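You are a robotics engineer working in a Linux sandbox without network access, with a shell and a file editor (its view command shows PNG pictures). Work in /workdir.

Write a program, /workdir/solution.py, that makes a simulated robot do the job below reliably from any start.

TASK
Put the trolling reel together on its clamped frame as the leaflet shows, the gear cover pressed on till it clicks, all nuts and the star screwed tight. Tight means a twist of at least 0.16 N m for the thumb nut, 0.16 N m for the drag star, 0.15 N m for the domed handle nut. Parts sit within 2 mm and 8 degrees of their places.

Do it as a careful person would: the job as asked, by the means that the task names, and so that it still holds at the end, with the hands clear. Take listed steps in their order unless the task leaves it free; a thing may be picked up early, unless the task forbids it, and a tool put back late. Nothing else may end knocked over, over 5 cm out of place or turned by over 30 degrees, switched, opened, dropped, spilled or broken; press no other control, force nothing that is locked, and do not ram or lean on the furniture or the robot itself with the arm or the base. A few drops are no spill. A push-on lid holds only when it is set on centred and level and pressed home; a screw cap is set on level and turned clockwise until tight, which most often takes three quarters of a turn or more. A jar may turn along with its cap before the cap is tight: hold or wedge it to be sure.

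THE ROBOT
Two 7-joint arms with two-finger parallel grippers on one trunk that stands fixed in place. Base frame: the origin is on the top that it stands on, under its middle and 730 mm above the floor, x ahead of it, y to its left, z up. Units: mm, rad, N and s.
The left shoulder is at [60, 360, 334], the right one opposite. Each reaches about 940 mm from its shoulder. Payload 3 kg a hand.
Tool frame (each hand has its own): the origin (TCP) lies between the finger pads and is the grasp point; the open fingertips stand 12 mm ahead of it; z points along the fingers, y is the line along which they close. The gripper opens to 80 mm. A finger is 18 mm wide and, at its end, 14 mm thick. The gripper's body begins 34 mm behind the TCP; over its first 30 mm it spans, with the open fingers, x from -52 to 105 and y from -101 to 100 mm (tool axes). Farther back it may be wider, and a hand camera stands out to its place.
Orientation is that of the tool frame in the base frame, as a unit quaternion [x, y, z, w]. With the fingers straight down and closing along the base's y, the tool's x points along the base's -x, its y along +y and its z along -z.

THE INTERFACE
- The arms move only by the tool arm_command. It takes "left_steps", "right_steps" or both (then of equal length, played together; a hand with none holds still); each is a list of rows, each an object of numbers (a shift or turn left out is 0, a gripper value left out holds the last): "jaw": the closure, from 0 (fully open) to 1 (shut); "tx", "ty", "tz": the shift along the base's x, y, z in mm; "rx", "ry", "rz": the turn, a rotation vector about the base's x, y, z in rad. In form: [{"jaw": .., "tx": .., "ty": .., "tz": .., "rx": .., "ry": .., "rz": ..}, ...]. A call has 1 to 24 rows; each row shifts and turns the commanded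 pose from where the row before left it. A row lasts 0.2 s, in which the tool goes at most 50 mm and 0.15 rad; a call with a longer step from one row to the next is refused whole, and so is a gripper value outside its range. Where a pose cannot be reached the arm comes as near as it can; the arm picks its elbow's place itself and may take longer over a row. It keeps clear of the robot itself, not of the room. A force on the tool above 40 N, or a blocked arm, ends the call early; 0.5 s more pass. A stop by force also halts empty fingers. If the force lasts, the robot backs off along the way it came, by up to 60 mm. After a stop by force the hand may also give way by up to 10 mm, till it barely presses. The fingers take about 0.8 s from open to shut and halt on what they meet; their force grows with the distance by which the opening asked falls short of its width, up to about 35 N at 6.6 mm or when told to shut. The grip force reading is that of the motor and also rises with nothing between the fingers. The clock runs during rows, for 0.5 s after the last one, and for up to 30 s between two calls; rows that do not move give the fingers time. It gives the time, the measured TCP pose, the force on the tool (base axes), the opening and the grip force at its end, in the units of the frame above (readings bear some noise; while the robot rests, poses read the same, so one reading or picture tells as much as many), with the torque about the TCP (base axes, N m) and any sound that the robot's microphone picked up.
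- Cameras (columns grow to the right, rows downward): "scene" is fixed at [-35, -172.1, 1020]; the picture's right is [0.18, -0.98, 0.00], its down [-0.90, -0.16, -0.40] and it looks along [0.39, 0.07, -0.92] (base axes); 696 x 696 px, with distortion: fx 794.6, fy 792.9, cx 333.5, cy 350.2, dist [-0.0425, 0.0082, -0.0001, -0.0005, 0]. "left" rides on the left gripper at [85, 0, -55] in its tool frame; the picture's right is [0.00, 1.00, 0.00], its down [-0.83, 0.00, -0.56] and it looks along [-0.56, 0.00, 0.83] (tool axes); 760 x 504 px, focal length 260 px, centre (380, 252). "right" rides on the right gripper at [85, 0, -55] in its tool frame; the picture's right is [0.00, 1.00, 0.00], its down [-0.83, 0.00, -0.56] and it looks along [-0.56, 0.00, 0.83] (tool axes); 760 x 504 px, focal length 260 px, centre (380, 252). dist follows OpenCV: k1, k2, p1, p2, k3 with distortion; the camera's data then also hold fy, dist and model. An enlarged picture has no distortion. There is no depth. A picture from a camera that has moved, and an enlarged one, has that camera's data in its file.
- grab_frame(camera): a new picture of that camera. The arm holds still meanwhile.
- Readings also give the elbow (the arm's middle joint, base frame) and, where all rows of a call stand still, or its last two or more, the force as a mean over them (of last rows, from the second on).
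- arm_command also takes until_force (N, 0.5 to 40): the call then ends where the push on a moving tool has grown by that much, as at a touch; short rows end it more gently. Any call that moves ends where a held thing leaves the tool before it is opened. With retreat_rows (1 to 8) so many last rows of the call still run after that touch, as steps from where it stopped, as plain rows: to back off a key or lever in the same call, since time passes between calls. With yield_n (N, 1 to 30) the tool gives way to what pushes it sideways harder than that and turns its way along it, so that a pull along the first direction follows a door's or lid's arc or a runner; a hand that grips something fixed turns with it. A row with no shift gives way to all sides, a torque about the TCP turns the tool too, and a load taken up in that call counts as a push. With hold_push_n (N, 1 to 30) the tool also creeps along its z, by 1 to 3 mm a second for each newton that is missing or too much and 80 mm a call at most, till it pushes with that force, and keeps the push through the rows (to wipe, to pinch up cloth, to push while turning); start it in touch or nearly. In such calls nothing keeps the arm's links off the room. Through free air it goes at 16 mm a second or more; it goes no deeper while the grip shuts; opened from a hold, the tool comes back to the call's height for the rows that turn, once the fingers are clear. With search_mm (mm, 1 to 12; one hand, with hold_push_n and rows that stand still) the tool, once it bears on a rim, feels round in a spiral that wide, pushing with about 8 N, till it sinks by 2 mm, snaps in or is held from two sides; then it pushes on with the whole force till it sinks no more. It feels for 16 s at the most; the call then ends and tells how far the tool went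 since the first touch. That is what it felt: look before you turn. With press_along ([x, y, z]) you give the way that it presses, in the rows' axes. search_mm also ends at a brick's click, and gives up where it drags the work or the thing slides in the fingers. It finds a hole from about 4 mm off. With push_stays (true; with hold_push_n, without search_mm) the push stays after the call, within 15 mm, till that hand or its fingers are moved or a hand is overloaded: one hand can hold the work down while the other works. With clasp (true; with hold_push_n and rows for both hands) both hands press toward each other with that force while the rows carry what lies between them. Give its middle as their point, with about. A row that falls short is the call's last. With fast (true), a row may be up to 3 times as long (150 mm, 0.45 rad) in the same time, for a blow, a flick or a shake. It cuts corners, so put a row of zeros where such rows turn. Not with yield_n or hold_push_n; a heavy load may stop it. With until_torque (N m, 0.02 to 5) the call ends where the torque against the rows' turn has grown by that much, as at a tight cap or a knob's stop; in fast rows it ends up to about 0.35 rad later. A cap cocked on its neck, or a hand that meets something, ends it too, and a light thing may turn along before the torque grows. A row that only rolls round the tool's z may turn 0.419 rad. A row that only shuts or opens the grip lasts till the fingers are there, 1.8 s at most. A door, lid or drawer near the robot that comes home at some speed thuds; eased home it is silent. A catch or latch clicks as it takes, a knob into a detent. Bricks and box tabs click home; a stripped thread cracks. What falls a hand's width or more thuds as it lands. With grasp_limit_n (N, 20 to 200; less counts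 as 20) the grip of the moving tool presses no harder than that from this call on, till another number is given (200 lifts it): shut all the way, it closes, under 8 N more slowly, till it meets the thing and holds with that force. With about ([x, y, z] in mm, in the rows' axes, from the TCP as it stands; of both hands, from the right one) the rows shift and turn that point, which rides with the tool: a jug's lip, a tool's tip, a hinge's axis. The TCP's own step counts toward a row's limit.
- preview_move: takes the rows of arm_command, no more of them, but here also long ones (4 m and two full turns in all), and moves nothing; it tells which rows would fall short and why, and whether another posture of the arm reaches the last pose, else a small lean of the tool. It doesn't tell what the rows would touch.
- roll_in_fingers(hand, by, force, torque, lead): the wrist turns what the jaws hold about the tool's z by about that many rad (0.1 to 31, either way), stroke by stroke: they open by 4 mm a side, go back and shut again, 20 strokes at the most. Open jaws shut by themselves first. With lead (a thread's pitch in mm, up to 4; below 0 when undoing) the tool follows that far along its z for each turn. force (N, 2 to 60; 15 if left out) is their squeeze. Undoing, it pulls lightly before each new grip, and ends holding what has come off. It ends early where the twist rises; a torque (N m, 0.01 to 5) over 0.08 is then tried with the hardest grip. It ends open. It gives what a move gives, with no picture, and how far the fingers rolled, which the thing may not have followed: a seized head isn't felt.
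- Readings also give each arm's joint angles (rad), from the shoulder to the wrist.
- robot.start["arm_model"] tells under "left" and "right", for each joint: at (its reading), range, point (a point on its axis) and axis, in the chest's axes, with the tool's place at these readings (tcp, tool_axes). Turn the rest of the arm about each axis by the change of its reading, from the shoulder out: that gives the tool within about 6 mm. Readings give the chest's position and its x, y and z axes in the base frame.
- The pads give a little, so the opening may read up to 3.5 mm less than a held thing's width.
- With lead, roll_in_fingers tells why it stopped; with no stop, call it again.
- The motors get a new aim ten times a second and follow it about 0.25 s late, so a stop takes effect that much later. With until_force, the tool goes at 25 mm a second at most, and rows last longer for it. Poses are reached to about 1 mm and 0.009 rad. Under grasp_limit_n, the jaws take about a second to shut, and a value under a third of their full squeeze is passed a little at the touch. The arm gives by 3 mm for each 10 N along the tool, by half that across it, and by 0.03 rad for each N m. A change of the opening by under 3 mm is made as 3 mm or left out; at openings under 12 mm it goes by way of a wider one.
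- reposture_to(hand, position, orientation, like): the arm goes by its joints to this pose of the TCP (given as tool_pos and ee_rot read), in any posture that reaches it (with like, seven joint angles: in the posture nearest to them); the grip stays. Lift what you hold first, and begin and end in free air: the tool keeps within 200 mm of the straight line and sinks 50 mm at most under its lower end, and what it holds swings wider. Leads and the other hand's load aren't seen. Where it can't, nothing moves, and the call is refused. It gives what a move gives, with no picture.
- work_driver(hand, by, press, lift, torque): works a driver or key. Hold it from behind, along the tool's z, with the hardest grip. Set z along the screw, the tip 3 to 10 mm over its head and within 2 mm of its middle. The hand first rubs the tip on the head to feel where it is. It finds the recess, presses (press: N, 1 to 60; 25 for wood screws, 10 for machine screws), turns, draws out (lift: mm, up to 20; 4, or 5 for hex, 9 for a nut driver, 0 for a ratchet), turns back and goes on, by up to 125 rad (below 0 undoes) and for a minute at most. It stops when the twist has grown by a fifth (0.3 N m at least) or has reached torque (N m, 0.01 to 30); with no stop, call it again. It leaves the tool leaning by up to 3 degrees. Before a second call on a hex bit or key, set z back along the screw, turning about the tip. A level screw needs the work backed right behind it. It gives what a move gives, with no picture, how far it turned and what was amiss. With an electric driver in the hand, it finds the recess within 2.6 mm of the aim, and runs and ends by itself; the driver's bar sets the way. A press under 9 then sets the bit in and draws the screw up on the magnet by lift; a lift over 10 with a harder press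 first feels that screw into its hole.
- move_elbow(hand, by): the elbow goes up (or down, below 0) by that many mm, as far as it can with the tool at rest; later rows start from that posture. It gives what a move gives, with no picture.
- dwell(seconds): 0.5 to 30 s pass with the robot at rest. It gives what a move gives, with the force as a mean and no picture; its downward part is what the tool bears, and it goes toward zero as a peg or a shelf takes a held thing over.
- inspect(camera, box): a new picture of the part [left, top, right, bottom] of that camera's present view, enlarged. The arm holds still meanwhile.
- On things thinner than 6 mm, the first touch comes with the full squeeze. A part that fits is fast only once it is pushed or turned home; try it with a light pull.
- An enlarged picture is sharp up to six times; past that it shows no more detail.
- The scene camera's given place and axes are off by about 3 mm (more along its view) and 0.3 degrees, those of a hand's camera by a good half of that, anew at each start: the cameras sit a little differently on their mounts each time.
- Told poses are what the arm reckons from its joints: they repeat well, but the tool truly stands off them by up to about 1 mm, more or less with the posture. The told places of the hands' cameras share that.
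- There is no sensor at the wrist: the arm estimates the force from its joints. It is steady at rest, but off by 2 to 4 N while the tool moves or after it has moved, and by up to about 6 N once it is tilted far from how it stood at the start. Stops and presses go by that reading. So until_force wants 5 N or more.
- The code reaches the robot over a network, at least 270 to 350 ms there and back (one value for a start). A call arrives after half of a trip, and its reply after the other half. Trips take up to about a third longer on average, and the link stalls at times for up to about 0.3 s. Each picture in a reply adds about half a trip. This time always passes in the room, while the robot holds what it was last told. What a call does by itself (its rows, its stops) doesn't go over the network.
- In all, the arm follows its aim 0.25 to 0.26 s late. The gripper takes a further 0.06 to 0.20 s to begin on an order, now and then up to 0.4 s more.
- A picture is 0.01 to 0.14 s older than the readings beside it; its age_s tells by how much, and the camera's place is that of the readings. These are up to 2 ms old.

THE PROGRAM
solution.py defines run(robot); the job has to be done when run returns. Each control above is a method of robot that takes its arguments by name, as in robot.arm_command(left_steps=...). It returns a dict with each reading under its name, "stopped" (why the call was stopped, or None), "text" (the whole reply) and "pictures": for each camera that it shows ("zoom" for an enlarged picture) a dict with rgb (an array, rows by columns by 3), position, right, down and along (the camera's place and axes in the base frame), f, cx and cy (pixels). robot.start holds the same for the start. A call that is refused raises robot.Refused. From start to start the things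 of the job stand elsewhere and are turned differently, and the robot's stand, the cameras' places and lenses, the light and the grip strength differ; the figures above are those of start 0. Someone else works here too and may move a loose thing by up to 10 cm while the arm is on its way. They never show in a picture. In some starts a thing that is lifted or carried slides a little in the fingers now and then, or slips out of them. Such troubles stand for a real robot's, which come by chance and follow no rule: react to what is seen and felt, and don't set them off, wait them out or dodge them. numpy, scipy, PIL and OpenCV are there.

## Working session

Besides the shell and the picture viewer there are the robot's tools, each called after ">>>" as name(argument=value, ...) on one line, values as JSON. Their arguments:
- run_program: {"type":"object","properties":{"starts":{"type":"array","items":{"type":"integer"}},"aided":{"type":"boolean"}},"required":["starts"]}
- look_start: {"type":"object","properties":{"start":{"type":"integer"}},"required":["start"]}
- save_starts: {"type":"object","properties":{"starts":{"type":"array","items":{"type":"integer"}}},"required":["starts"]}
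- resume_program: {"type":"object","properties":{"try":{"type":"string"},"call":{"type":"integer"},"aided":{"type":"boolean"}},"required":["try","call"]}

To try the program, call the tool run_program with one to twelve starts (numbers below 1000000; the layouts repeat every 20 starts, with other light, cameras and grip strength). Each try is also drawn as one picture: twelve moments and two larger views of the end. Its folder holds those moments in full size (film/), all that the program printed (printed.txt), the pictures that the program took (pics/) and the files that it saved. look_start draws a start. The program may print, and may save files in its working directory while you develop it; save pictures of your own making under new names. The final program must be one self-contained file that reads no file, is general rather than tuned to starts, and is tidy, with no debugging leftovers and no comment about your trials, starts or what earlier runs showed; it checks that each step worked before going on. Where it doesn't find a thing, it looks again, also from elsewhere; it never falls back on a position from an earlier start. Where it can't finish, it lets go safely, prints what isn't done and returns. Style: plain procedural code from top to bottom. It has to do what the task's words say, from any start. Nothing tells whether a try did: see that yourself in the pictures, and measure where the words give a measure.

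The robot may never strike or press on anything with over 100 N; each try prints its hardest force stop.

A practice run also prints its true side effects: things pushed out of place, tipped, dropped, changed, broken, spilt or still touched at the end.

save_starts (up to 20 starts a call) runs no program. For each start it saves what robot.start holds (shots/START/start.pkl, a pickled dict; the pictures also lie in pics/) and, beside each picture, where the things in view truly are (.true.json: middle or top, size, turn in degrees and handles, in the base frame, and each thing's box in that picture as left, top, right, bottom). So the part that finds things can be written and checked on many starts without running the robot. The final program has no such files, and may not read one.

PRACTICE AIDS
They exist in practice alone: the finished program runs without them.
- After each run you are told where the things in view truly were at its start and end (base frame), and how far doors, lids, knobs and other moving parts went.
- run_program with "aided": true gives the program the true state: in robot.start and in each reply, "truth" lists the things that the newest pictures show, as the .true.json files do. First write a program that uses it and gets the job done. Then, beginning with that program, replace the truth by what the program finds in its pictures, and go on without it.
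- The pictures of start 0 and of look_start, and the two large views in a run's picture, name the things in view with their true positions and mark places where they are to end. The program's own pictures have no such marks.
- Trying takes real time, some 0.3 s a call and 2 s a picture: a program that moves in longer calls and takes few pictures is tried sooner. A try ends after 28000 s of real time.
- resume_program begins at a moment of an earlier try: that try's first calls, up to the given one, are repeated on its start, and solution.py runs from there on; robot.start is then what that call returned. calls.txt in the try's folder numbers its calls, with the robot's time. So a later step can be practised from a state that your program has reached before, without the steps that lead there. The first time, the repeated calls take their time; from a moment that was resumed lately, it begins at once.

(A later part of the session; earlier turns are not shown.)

```bash
cd /workdir; cat dev/src/f_look.py dev/src/g_job.py
```

```text
# ---------------------------------------------------------------------------------------------------- looking

ON_TABLE = (1e-3, 1e-5, 1e-5)  # the spread of height and lean for what stands flat on the table
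SMALL = ("thumb nut", "pinion", "sleeve", "domed nut")  # these may be mistaken for each other from afar


def picture(point, radius):
    """An enlarged picture of the point's surroundings from the working hand."""
    lens = job.robot.start["pictures"][job.hand]
    size, local = np.array(lens["rgb"].shape[1::-1]), placed(inverse(tool() @ CAMERA), point)
    half = np.clip(lens["f"] * radius * norm(local) / local[2] ** 2 / size[1], 1 / 12, 1 / 2) * size
    middle = (lens["f"] * local[:2] / local[2] + [lens["cx"], lens["cy"]]).clip(half, size - half)
    reply = call("inspect", camera=job.hand, box=np.r_[middle - half, middle + half].astype(int).tolist())
    view = view_of(reply["pictures"]["zoom"], job.hand)
    fingers = [prism(low[2], high[2], oblong(low[0], high[0], low[1], high[1])) for low, high in finger_boxes(reading("grip_width"))]
    view.blockers = [(solid(*fingers), tool())]
    return view


def look(point, radius, distance, slant=0.0, unlike=()):
    """Takes the hand's camera to a clear place, about that far from the point and at that slant, and takes a picture.

    Unlike lists views whose lines of sight are to be avoided.
    """
    poses, costs = [], []
    for yaw, pitch, ray, farther in product(YAWS[::2], (0, 15, 30, 45, -15), (5, 20, 35), (1, 1.4)):
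        pose = downward(yaw * DEG, pitch * DEG)
        way = pose[:3, :3] @ [np.sin(ray * DEG), 0, -np.cos(ray * DEG)]
        poses.append(shift(*(point + farther * distance * way - pose[:3, :3] @ CAMERA[:3, 3])) @ pose)
        cut_off = max(np.arctan(radius / distance / farther) - (ray + 10) * DEG, 0)
        costs.append(abs(np.arccos(way[2].clip(0, 1)) - slant) * 6 + abs(pitch) / 45 + ray / 70 + 4 * (farther - 1) + 6 * cut_off)
    poses = np.array(poses)
    eyes = (poses @ CAMERA)[:, :3, 3]
    costs += 5 * ~in_sight(point, eyes, job.maps[2])
    for view in unlike:
        costs += 15 * (0.55 - norm(unit(eyes - point) - unit(eye_of(view)[:3, 3] - point))).clip(0)
    travel_to_best(poses, costs, 80)
    return picture(point, radius)


def two_looks(point, radius, slant, unlike=()):
    first = look(point, radius, 110 + 0.75 * radius, slant, unlike)
    return [first, look(point, radius, 110 + 0.75 * radius, 40 * DEG, [first, *unlike])]


def find_frame():
    """Finds the frame roughly by its square base, from high above."""
    job.fixed = robot_map()
    job.unseen = LEAFLET_TOP + 15
    update_maps()
    for hand in HANDS[::-1]:
        job.hand = hand
        park()
    for hand, places in (("right", (-400, -100)), ("left", (400, 100)), ("right", (-550, -250, 50))):
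        use(hand)
        views = [look(np.array([340.0, y, 0]), 300, 500 - 40 * (len(job.failures) % 3)) for y in places]
        job.ground = job.heights = np.zeros(MAP_SHAPE, np.float32)
        found = candidates(["stand"], views, np.array([100, min(places) - 250]), np.array([600, max(places) + 250]), count=5)
        poses = [shift(*part.pose[:2, 3]) @ turn(z=wrapped(yaw_of(part.pose), np.pi / 2)) for part in found]
        poses = [fit(SHAPES["stand"], pose, views, [8, 8, *ON_TABLE, 0.1], (10, 5, 2.5)) for pose in poses]
        scores = [agreement(SHAPES["stand"], pose, views, 1.3) for pose in poses]
        if max(scores, default=0) > 0.5:
            return poses[np.argmax(scores)]
    raise Setback("the frame was not found")


def calibrate():
    """Looks at the frame from all sides, to learn how the working hand's camera sits. Gives the frame's pose and the views."""
    side, foot, views = 1 if job.hand == "right" else -1, shoulder(job.hand) * [1, 1, 0], []
    away = job.frame[:3, 3] - foot
    for height, yaw in ((240, 0), (240, 150), (140, 150), (140, 60), (140, -30)):
        choices = grid(np.arange(-140, 141, 20), (0, 30, 60), (0, 20, -20, 40, -40))
        poses = [shift(*(foot + away + out * unit(away) + [ahead, 0, height]))
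                 @ downward(np.arctan2(away[1], away[0]) + side * (yaw + more) * DEG) for out, ahead, more in choices]
        travel_to_best(np.array(poses), np.abs(choices) @ [0.05, 0.05, 0.1], 80)
        views.append(picture(placed(job.frame, [0, 0, 60]), 75))
    fits = []
    for offset in sorted(grid(*[(0, 3, -3)] * 3), key=norm):
        job.mounts[job.hand] = shift(*offset)
        pose = fit(SHAPES["frame"], job.frame, views, [10, 10, *ON_TABLE, 0.05], (12, 6))
        for reaches in ((6, 4), (4, 3, 1.5), (1.5, 0.8, 0.6)):
            pose = fit(SHAPES["frame"], pose, views, [5, 5, *ON_TABLE, 0.05], reaches, mount=True)
        fits.append((agreement(SHAPES["frame"], pose, views, 0.5), pose, job.mounts[job.hand]))
        if fits[-1][0] > 0.82:
            break
    score, pose, job.mounts[job.hand] = max(fits, key=lambda tried: tried[0])
    if score < 0.55:
        raise Setback("the frame does not look as it should")
    return pose, views


def set_frame(pose):
    job.frame = pose
    job.ground, job.fixed = fixture_map([]), fixture_map(PEGS)
    update_maps()


def survey(views=()):
    """Looks over the whole workplace, each time from other places, and lists the loose parts anew."""
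    use(nearest_hand(job.frame[:3, 3]))
    job.surveys += 1
    aside = 40 * (job.surveys > 1) * np.array([np.cos(2.4 * job.surveys), np.sin(2.4 * job.surveys), 0])
    views = list(views)
    for row, x in enumerate((-230, -40, 150)):
        views += [look(placed(job.frame, [x, y, 0]) + aside, 170, 330) for y in (-250, 0, 250)[::(-1) ** row]]
    kinds = [kind for kind in GRIPS if sum(part.kind == kind for part in job.reel) < COUNTS.get(kind, 1)]
    job.parts, job.unseen, job.stale = [], 0, False
    update_maps()
    found = candidates(kinds, views, job.frame[:2, 3] - [330, 380], job.frame[:2, 3] + [290, 340], 0, 5, job.dropped)
    job.parts = chosen([part for part in doubted(found) if part.score > 0.1], job.reel)[len(job.reel):]
    update_maps()


def doubts(part):
    """How well a part of this kind fitted each time that it was looked for in vain at this place."""
    return [score for kind, place, score in job.mistakes if kind == part.kind and norm(middle_of(part) - place) < 15]


def doubted(found):
    for part in found:
        part.score *= np.prod(np.divide(doubts(part), 0.56) ** 2)
    return found


def hunt(kind, point):
    """Looks round the point for a part that may lie any way and on top of anything, and lists it. Tells whether it was there."""
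    use(nearest_hand(job.frame[:3, 3]) if norm(point - shoulder(job.hand)) > 700 else job.hand)
    update_maps()
    point = np.r_[point[:2], job.heights[cells(point)]]
    views = [look(point, 110, 210)]
    for _ in range(2):
        views.append(look(point, 110, 210, 30 * DEG, views))
    highest = min(widened(job.heights, 60)[cells(point)], 160)
    found = [part for base in range(0, int(highest) + 5, 32) for part in candidates([kind], views, point[:2] - 100, point[:2] + 100, base, 3, [kind])]
    found = [part for part in doubted(found) if part.score > 0.25]
    if found:
        alike = [part for part in job.parts if part.kind == kind] + [max(found, key=lambda part: part.score)]
        wanted = sum(step.kind == kind and not step.part for step in job.steps)
        job.parts = [part for part in job.parts if part.kind != kind] + sorted(alike, key=lambda part: -part.score)[:wanted]
        update_maps()
    return bool(found)


def examine(part):
    """Looks at a loose part from close by and corrects its pose. Gives the views."""
    views = two_looks(middle_of(part), SHAPES[part.kind].radius + 15, 0)
    update_maps(without=part)
    found = pinned_down(part.kind, views, part, 20)
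    rivals = (pinned_down(kind, views, part, 8) for kind in SMALL if part.kind in SMALL and kind != part.kind)
    if found.score < SURE and any(rival.score > found.score + 0.05 for rival in rivals):
        found.score /= 2
    if found.score < 0.5 - 0.04 * len(doubts(part)[:2]):
        job.mistakes.append((part.kind, middle_of(part), found.score))
        job.stale = True
        raise Setback(f"the {part.kind} is not where it was seen")
    part.pose = shift(z=min(sunk(body(found)), 2.5)) @ found.pose
    update_maps()
    return views


def seen_on_reel(step, views, rises):
    """The pose of the step's part that fits the views best, about one of the rises over its seat, and how well it fits."""
    others = [(SHAPES[part.kind], part.pose) for part in job.reel if part is not step.part]
    pose, yaws = step.part.pose, np.arange(0, 60, 12) * DEG if step.kind == "star" else [0]
    seeds = [pose] + [shift(z=step.seat[2, 3] + rise - pose[2, 3]) @ pose @ turn(z=yaw) for rise, yaw in product(rises, yaws)]
    fits = [refined(step.kind, seed, views, [0.5, 0.5, 1.5, 0.01, 0.01, 0.1], (2, 1, 0.6), others) for seed in seeds]
    return max(fits, key=lambda pair: pair[1] * (1.15 if abs(pair[0][2, 3] - pose[2, 3]) < 1 else 1))


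# ---------------------------------------------------------------------------------------------------- handling

def holds(width):
    return abs(reading("grip_width") + 1.1 - width) < 3 + width / 12 and reading("grip_force") > 10


def check_hold():
    if not holds(job.held.width):
        raise Setback(f"the {job.held.part.kind} is not in the hand as it should be")


def unlist(part):
    job.parts, job.reel = [[other for other in parts if other is not part] for parts in (job.parts, job.reel)]


def take(part, way, views):
    """Grips the part, after a last look from right above it, and lifts it clear."""
    travel(way.over, way.opening)
    last = picture(middle_of(part), SHAPES[part.kind].radius + 10)
    if refined(part.kind, part.pose, [last], [1.5, 1.5, 0.5, 0.01, 0.01, 0.03], (3, 1.5, 0.7))[1] < 0.3:
        raise Setback(f"the {part.kind} has moved")
    change = refined(part.kind, part.pose, [*views, last], [2, 2, 1, 0.003, 0.003, 0.03], (2, 1, 0.6))[0] @ inverse(part.pose)
    goal = change @ way.end @ way.grip
    settle(change @ way.over)
    for _ in range(2):
        if tool()[2, 3] > goal[2, 3] + 3:
            play(rows_between(tool(), shift(z=4) @ goal, 5) + rows_down(6 if way.rise else 4, 1), until_force=7)
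    if tool()[2, 3] > goal[2, 3] + 3:
        raise Setback(f"the fingers met something on their way down to the {part.kind}")
    play([jaw_row(0)])
    off_x, _, off_z = (inverse(goal) @ tool())[:3, 3]
    if not holds(way.width) or play(rows_between(goal, change @ way.over, 8), until_force=20)["stopped"] and holds(way.width):
        play([jaw_row(way.opening)])
        raise Setback(f"the {part.kind} did not come with the hand")
    job.held = SimpleNamespace(part=part, grip=way.grip @ shift(x=off_x, z=off_z), width=way.width)
    unlist(part)
    update_maps()
    check_hold()


def has_slid():
    """Looks at the part in the hand, corrects the grip and tells whether that has changed by much."""
    kind, hand, held = job.held.part.kind, tool(), inverse(job.held.grip)
    views = [picture(placed(hand @ held, SHAPES[kind].middle), SHAPES[kind].radius + 6)]
    snug = [refined(kind, hand @ shift(z / 4, y, z) @ held @ turn(z=yaw), views, [0.5, 0.7, 0.8, 0.015, 0.015, 0.015], (1.5, 0.8, 0.5), axes=hand[:3, :3])
            for y, z, yaw in grid((0, -1, 1), (0, -1.3, 1.3), (0, -0.05, 0.05) if kind == "cover" else [0])]
    slid = [refined(kind, hand @ shift(x, y, z) @ turn(y=pitch) @ held, views, [3, 1, 3, 0.08, 0.15, 0.08], (4, 2, 1, 0.5), axes=hand[:3, :3])
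            for x, y, z, pitch in grid((-5, 0, 5), (-1, 1), (0, 5), (-0.5, -0.25, 0, 0.25, 0.5))]
    found = max(snug + [(pose, 0.8 * score) for pose, score in slid], key=lambda pair: pair[1])[0]
    job.held.grip = inverse(found) @ hand
    move, spin = difference(hand @ held, found)
    return norm(move) > 3 or norm(spin) > 0.1


def let_go():
    """Opens the fingers a little and draws them up and away. Gives the part, in the pose that it was left in."""
    part, opening = job.held.part, max(job.held.width, reading("grip_width")) + 7
    part.pose, job.held = tool() @ inverse(job.held.grip), None
    play([jaw_row(opening)])
    play(rows_down(-22, 8))
    return part


def set_aside(spot, unsure=False):
    """Sets the held part down on a free spot."""
    travel(shift(z=35) @ spot @ job.held.grip)
    has_slid()
    settle(shift(z=15) @ spot @ job.held.grip)
    play(rows_down(20, 1.5), until_force=6)
    part = let_go()
    part.pose = at_rest(part.kind, part.pose)
    part.dropped = bool(unsure or part.pose[2, 2] < 0.7)
    job.dropped |= {part.kind} if part.dropped else set()
    job.parts.append(part)
    update_maps()


def let_down(goal):
    """Feels the held part down till the tool is at the goal, and tells whether it got there."""
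    for _ in range(2):
        play(rows_down(tool()[2, 3] - goal[2, 3] + 1.5, 2), until_force=7)
        check_hold()
        if tool()[2, 3] > goal[2, 3] + 2.2:
            play(rows_down(0, 1) * 3, hold_push_n=10, search_mm=3, press_along=[0, 0, -1])
        move, spin = difference(goal, tool())
        if norm(move[:2]) > 6 or norm(spin[:2]) > 0.09:
            break
        if move[2] < 2.2:
            return True
    return False


def add_to_reel(part, step, seat):
    unlist(part)
    step.part, part.pose = part, seat
    job.reel.append(part)
    update_maps()


def put_on(step):
    """Carries the held part to its seat, lets it down on to it and lets go."""
    job.clicked = False
    for _ in range(5):
        ways = reel_puts(step, job.held.grip, job.held.width)
        if not ways:
            break
        seat = ways[0].seat
        travel(shift(z=step.depth + 10) @ seat @ job.held.grip)
        check_hold()
        if has_slid():
            continue
        settle(shift(z=step.depth + 3) @ seat @ job.held.grip)
        if let_down(shift(z=ways[0].short) @ seat @ job.held.grip):
            return add_to_reel(let_go(), step, seat)
        checked(play(rows_down(tool()[2, 3] - (seat @ job.held.grip)[2, 3] - step.depth - 10, 8)))
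    raise Setback(f"the {step.kind} does not go on")


def fetch(part, aside=False):
    """Takes the part with the hand that suits it best, to the reel or else to a free spot. Tells whether there was a way."""
    step = min([step for step in job.steps if step.kind == part.kind], key=lambda step: bool(step.part))
    for other in [other for other in job.parts if middle_of(other)[2] > middle_of(part)[2] + 2 and overlap(part, other)]:
        fetch(other, True)  # it lies on top
    way = plan_for(part, step, aside)
    for _ in range(3):
        use(way.hand if way else nearest_hand(middle_of(part)))
        views = examine(part)
        way = plan_for(part, step, aside, 8)
        if not way:
            break
        if way.hand == job.hand:
            take(part, way, views)
            if way.spot is None:
                put_on(step)
            else:
                set_aside(way.spot)
            return True
    return False


def slide(part):
    """Draws the part to a more open place with the fingertips on its top. Tells whether there was a way."""
    update_maps(without=part)
    ways = by_hands(slides, part)
    update_maps()
    for way in ways[:1]:
        use(way.hand)
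        travel(way.over, 1)
        play(rows_down(29, 2), until_force=6)
        play(rows_down(2.5, 3) + rows_between(np.eye(4), shift(*way.move), 4), until_force=25)
        part.pose, part.dropped = shift(*way.move / 2) @ part.pose, True  # it may have come all the way, or not at all
        job.dropped.add(part.kind)
        checked(play(rows_down(-25, 8)))
        update_maps()
    return bool(ways)


def make_room(part):
    """Moves away the nearest neighbour of a part that the hand cannot get at, or the part itself if that is of no use."""
    job.hard_places.append(middle_of(part))
    neighbours = sorted(job.parts, key=lambda other: norm(middle_of(other) - middle_of(part)))[1:]
    if not (not pick_costs(part, [], job.reel) and slide(part)
            or any(fetch(other, True) for other in neighbours if norm(middle_of(other) - middle_of(part)) < 170) or slide(part)):
        job.stale = True
        raise Setback(f"the hand cannot get at the {part.kind}")


def lose(part):
    """Notes that a part has to be looked for anew, round the place where it was last."""
    unlist(part)
    job.lost.append((part.kind, middle_of(part)))
    job.dropped.add(part.kind)


def recover():
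    """Gets the hand free after a setback. What it still holds is set down, on a free spot if one can be got to."""
    call("dwell", seconds=1)
    update_maps()
    for spot in free_spots(job.held.part.kind, tool()[:3, 3])[:8] if job.held else ():
        if job.held and reading("grip_width") > 3:
            kind, grip = job.held.part.kind, job.held.grip
            tips = [tipping(np.arctan2(grip[2, 0], -grip[2, 2]) / DEG, rest) for rest in (0, 90, 180)]
            ways = [way for tip in tips if tip is not None for way in aside_puts(kind, spot, grip, job.held.width, tip)]
            if ways:
                attempt(set_aside, ways[0].seat, True)
    if job.held:
        if reading("grip_width") > 3:
            play(rows_down(tool()[2, 3], 4), until_force=6)
        lose(let_go())
    else:
        play([jaw_row(reading("grip_width") + 8)] * int(reading("grip_force") > 8) + rows_down(-25, 8))


def attempt(action, *given):
    """Tries an action once and tells whether it worked. The pose that the hand was after is shunned if it did not."""
    try:
        action(*given)
        return True
    except (Setback, ValueError, IndexError, cv2.error) as reason:  # the last three come of pictures that show nothing of use
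        print(f"Setback: {reason}.")
        job.failures.append((job.hand, job.aim))
        return False


def persist(action, *given, tries=20):
    """Tries an action again and again, and tells whether it worked in the end."""
    for _ in range(tries):
        if attempt(action, *given):
            return True
        attempt(recover)
    return False


# ---------------------------------------------------------------------------------------------------- fastening

def askew(pose, step):
    """How far the step's part is turned from its seat, where that matters."""
    return 0 if step.kind in ROUND else abs(wrapped(yaw_of(pose) - yaw_of(step.seat), np.pi))


def give_up_seat(step, reason):
    lose(step.part)
    step.part = None
    raise Setback(f"the {step.kind} {reason}")


def check_seat(step):
    """Makes sure by sight that the step's part is on its seat. Of a threaded part, it notes how far down and round it is."""
    way_down, views = step.thread[1] if step.thread else 0, []
    for _ in range(2):
        views = two_looks(middle_of(step.part), SHAPES[step.kind].radius + 10, 40 * DEG, views)
        pose, score = seen_on_reel(step, views, np.arange(-way_down, step.depth, 1.5 if step.thread else 3))
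        if score > 0.5 and -way_down - 2.3 < pose[2, 3] - step.seat[2, 3] < 2.3 and askew(pose, step) < 6 * DEG:
            step.part.pose = pose if step.thread else step.part.pose
            return
    give_up_seat(step, "is not on its seat")


def click_home(step):
    """Presses the cover down with the fingertips on both sides of the sleeve, harder each time, till it clicks."""
    poses = np.array([step.seat @ shift(z=66) @ downward(yaw * DEG) for yaw in YAWS])
    for force, pace in ((22, 1), (32, 1), (40, 1), (40, 3)):
        if not job.clicked:
            use(nearest_hand(step.seat[:3, 3]))
            settle(shift(z=-24) @ poses[travel_to_best(poses, np.zeros(len(poses)), 25)])
            play(rows_down(27, pace), until_force=force)
            checked(play(rows_down(-30, 8)))
    if not job.clicked:
        give_up_seat(step, "does not click")


def screw(step, stroke, opening):
    """Turns the step's part clockwise, stroke by stroke, and tells whether it was felt to be tight.

    The last strokes are short rolls that feel the twist, which a pitched hand cannot make. On a tight nut the pads
    slip, but not on the star, so that is rolled from a turn earlier.
    """
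    part, (lead, way_down) = step.part, step.thread
    home = step.seat[2, 3] - way_down
    left = 2 * np.pi * np.clip(part.pose[2, 3] - home, 0, way_down) / lead
    travel(shift(z=20) @ screw_grip(step, part.pose[2, 3], stroke.yaw, stroke.pitch), opening)
    if passable_share([screw_grip(step, home, stroke.yaw - share, stroke.pitch) for share in np.linspace(0, stroke.sweep, 12)]) < 1:
        raise Setback(f"the arm cannot get round the {step.kind}")
    checked(play(rows_down(20, 4), until_force=10))
    tight = False
    while not tight and left > -5 * np.pi:
        plain = stroke.sweep if stroke.pitch else (left + (-2 if step.kind == "star" else 0.8) * np.pi) // SIXTH * SIXTH
        sweep = min(stroke.sweep, max(plain, SIXTH))
        shares = np.linspace(0, sweep, 1 + int(np.ceil(sweep / (0.145 if stroke.pitch else 0.4))))
        heights = home + (left - shares).clip(0) * lead / 2 / np.pi
        poses = [screw_grip(step, height, stroke.yaw - share, stroke.pitch) for height, share in zip(heights, shares)]
        rows = [rows_between(*pair, twist=1)[0] for pair in zip(poses, poses[1:])]
        if plain > 0:
            stop = play(rows_between(tool(), poses[0]) + [jaw_row(0)] + rows, until_torque=0.5)["stopped"]
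            if not opening - 22 < reading("grip_width") < opening - 4 or "force" in (stop or ""):
                raise Setback(f"the fingers do not get round with the {step.kind}")
            tight = bool(stop) and step.kind == "star"
        else:
            checked(play(rows_between(tool(), poses[0])))
            reply = call("roll_in_fingers", hand=job.hand, by=sweep, force=60, torque=TWIST, lead=lead)
            tight = "rose to the torque" in reply["text"]
        done = np.argmin([row_count(tool(), other) for other in poses])
        left -= max(shares[done], sweep / 2)
        part.pose[2, 3] = heights[done]
        back = [{key: -value for key, value in row.items()} for row in rows[:done]][::-1]
        checked(play([jaw_row(opening)] + ([] if tight else back)))
    checked(play(rows_down(-20, 8)))
    return tight


def tighten(step):
    """Screws the step's part down till it is tight and seen to be home. One that was home and is turned on is tight too."""
    opening, nearly_home = 62 if step.kind == "star" else 29, step.seat[2, 3] - step.thread[1] + 1.6
    for _ in range(4):
        update_maps(without=step.part)
        ways = by_hands(strokes, step, opening)
        update_maps()
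        if not ways:
            break
        use(ways[0].hand)
        was_home = step.part.pose[2, 3] < nearly_home
        tight = screw(step, ways[0], opening) or was_home
        check_seat(step)
        if tight and step.part.pose[2, 3] < nearly_home:
            return update_maps()
    raise Setback(f"the {step.kind} does not get tight")


# ---------------------------------------------------------------------------------------------------- the job

def get_ready():
    """Finds the frame, learns from it how both cameras sit, and lists the parts."""
    set_frame(find_frame())
    job.unseen = 105
    update_maps()
    first = nearest_hand(job.frame[:3, 3])
    use(HANDS[1 - HANDS.index(first)])
    other = calibrate()[0]
    use(first)
    pose, views = calibrate()
    job.biases[other_hand()] += (pose - other)[:3, 3]
    set_frame(pose)
    job.reel = [SimpleNamespace(kind="frame", pose=pose)]
    survey(views)


def catch_up():
    """Looks for lost parts, and over the whole workplace if the list is still not right; every other time on the reel too."""
    while job.lost:
        job.stale = not hunt(*job.lost.pop()) or job.stale
    if job.stale:
        survey()
        for kind in job.dropped:
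            if job.surveys % 2 and any(step.kind == kind and not step.part for step in job.steps):
                hunt(kind, job.frame[:3, 3])


def on_seat(part, step):
    here, there = body(part), placed(step.seat, SHAPES[step.kind].skin)
    return np.abs([here.min(0) - there.min(0), here.max(0) - there.max(0)]).max() < 3 and askew(part.pose, step) < 4 * DEG


def bring(step):
    """Gets a part for the step on to its seat, by way of free spots if need be."""
    for _ in range(6):
        catch_up()
        parts = sorted([part for part in job.parts if part.kind == step.kind], key=lambda part: -part.score * (1 + part.dropped))
        seated = [part for part in parts if on_seat(part, step)]  # a part that slipped out over its seat may have slid on
        if not parts:
            job.stale = True
            job.dropped.add(step.kind)
            raise Setback(f"the {step.kind} was not found")
        if seated:
            add_to_reel(seated[0], step, step.seat.copy())
        elif not any(fetch(part) for part in parts):
            make_room(parts[0])
        if step.part:
            return
    raise Setback(f"the {step.kind} does not come to lie well")


def clear_the_way():
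    """Moves away the parts that the growing reel would shut in."""
    catch_up()
    for part in list(job.parts):
        if norm(middle_of(part) - job.frame[:3, 3]) < 220 and shut_in(part) and not fetch(part, True):
            make_room(part)
            fetch(part, True)


def do_step(step):
    """Does what is left of one step of the leaflet."""
    if not step.part:
        bring(step)
    check_seat(step)
    if step.kind == "cover":
        click_home(step)
    if step.thread:
        tighten(step)


def run(robot):
    vars(job).update(robot=robot, readings=robot.start, arms=robot.start["arm_model"], chest=np.array(robot.start["chest position"]),
                     mounts={hand: np.eye(4) for hand in HANDS}, biases={hand: np.zeros(3) for hand in HANDS},
                     hand=HANDS[0], held=None, aim=np.eye(4), frame=np.eye(4), parts=[], reel=[], clicked=False,
                     failures=[], barred=[], mistakes=[], hard_places=[], lost=[], dropped=set(), surveys=0, stale=False)
    ready = persist(get_ready)
    job.steps = leaflet_steps()
    left = list(job.steps)
    while ready and left:
        if left[0].kind in ("foot", "head plate"):
            persist(clear_the_way, tries=4)
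        if not persist(do_step, left[0]):
            break
        left.pop(0)
    persist(park, tries=4)
    print("Not done: " + ", ".join(step.kind for step in left) if left else "The reel is put together.")
```

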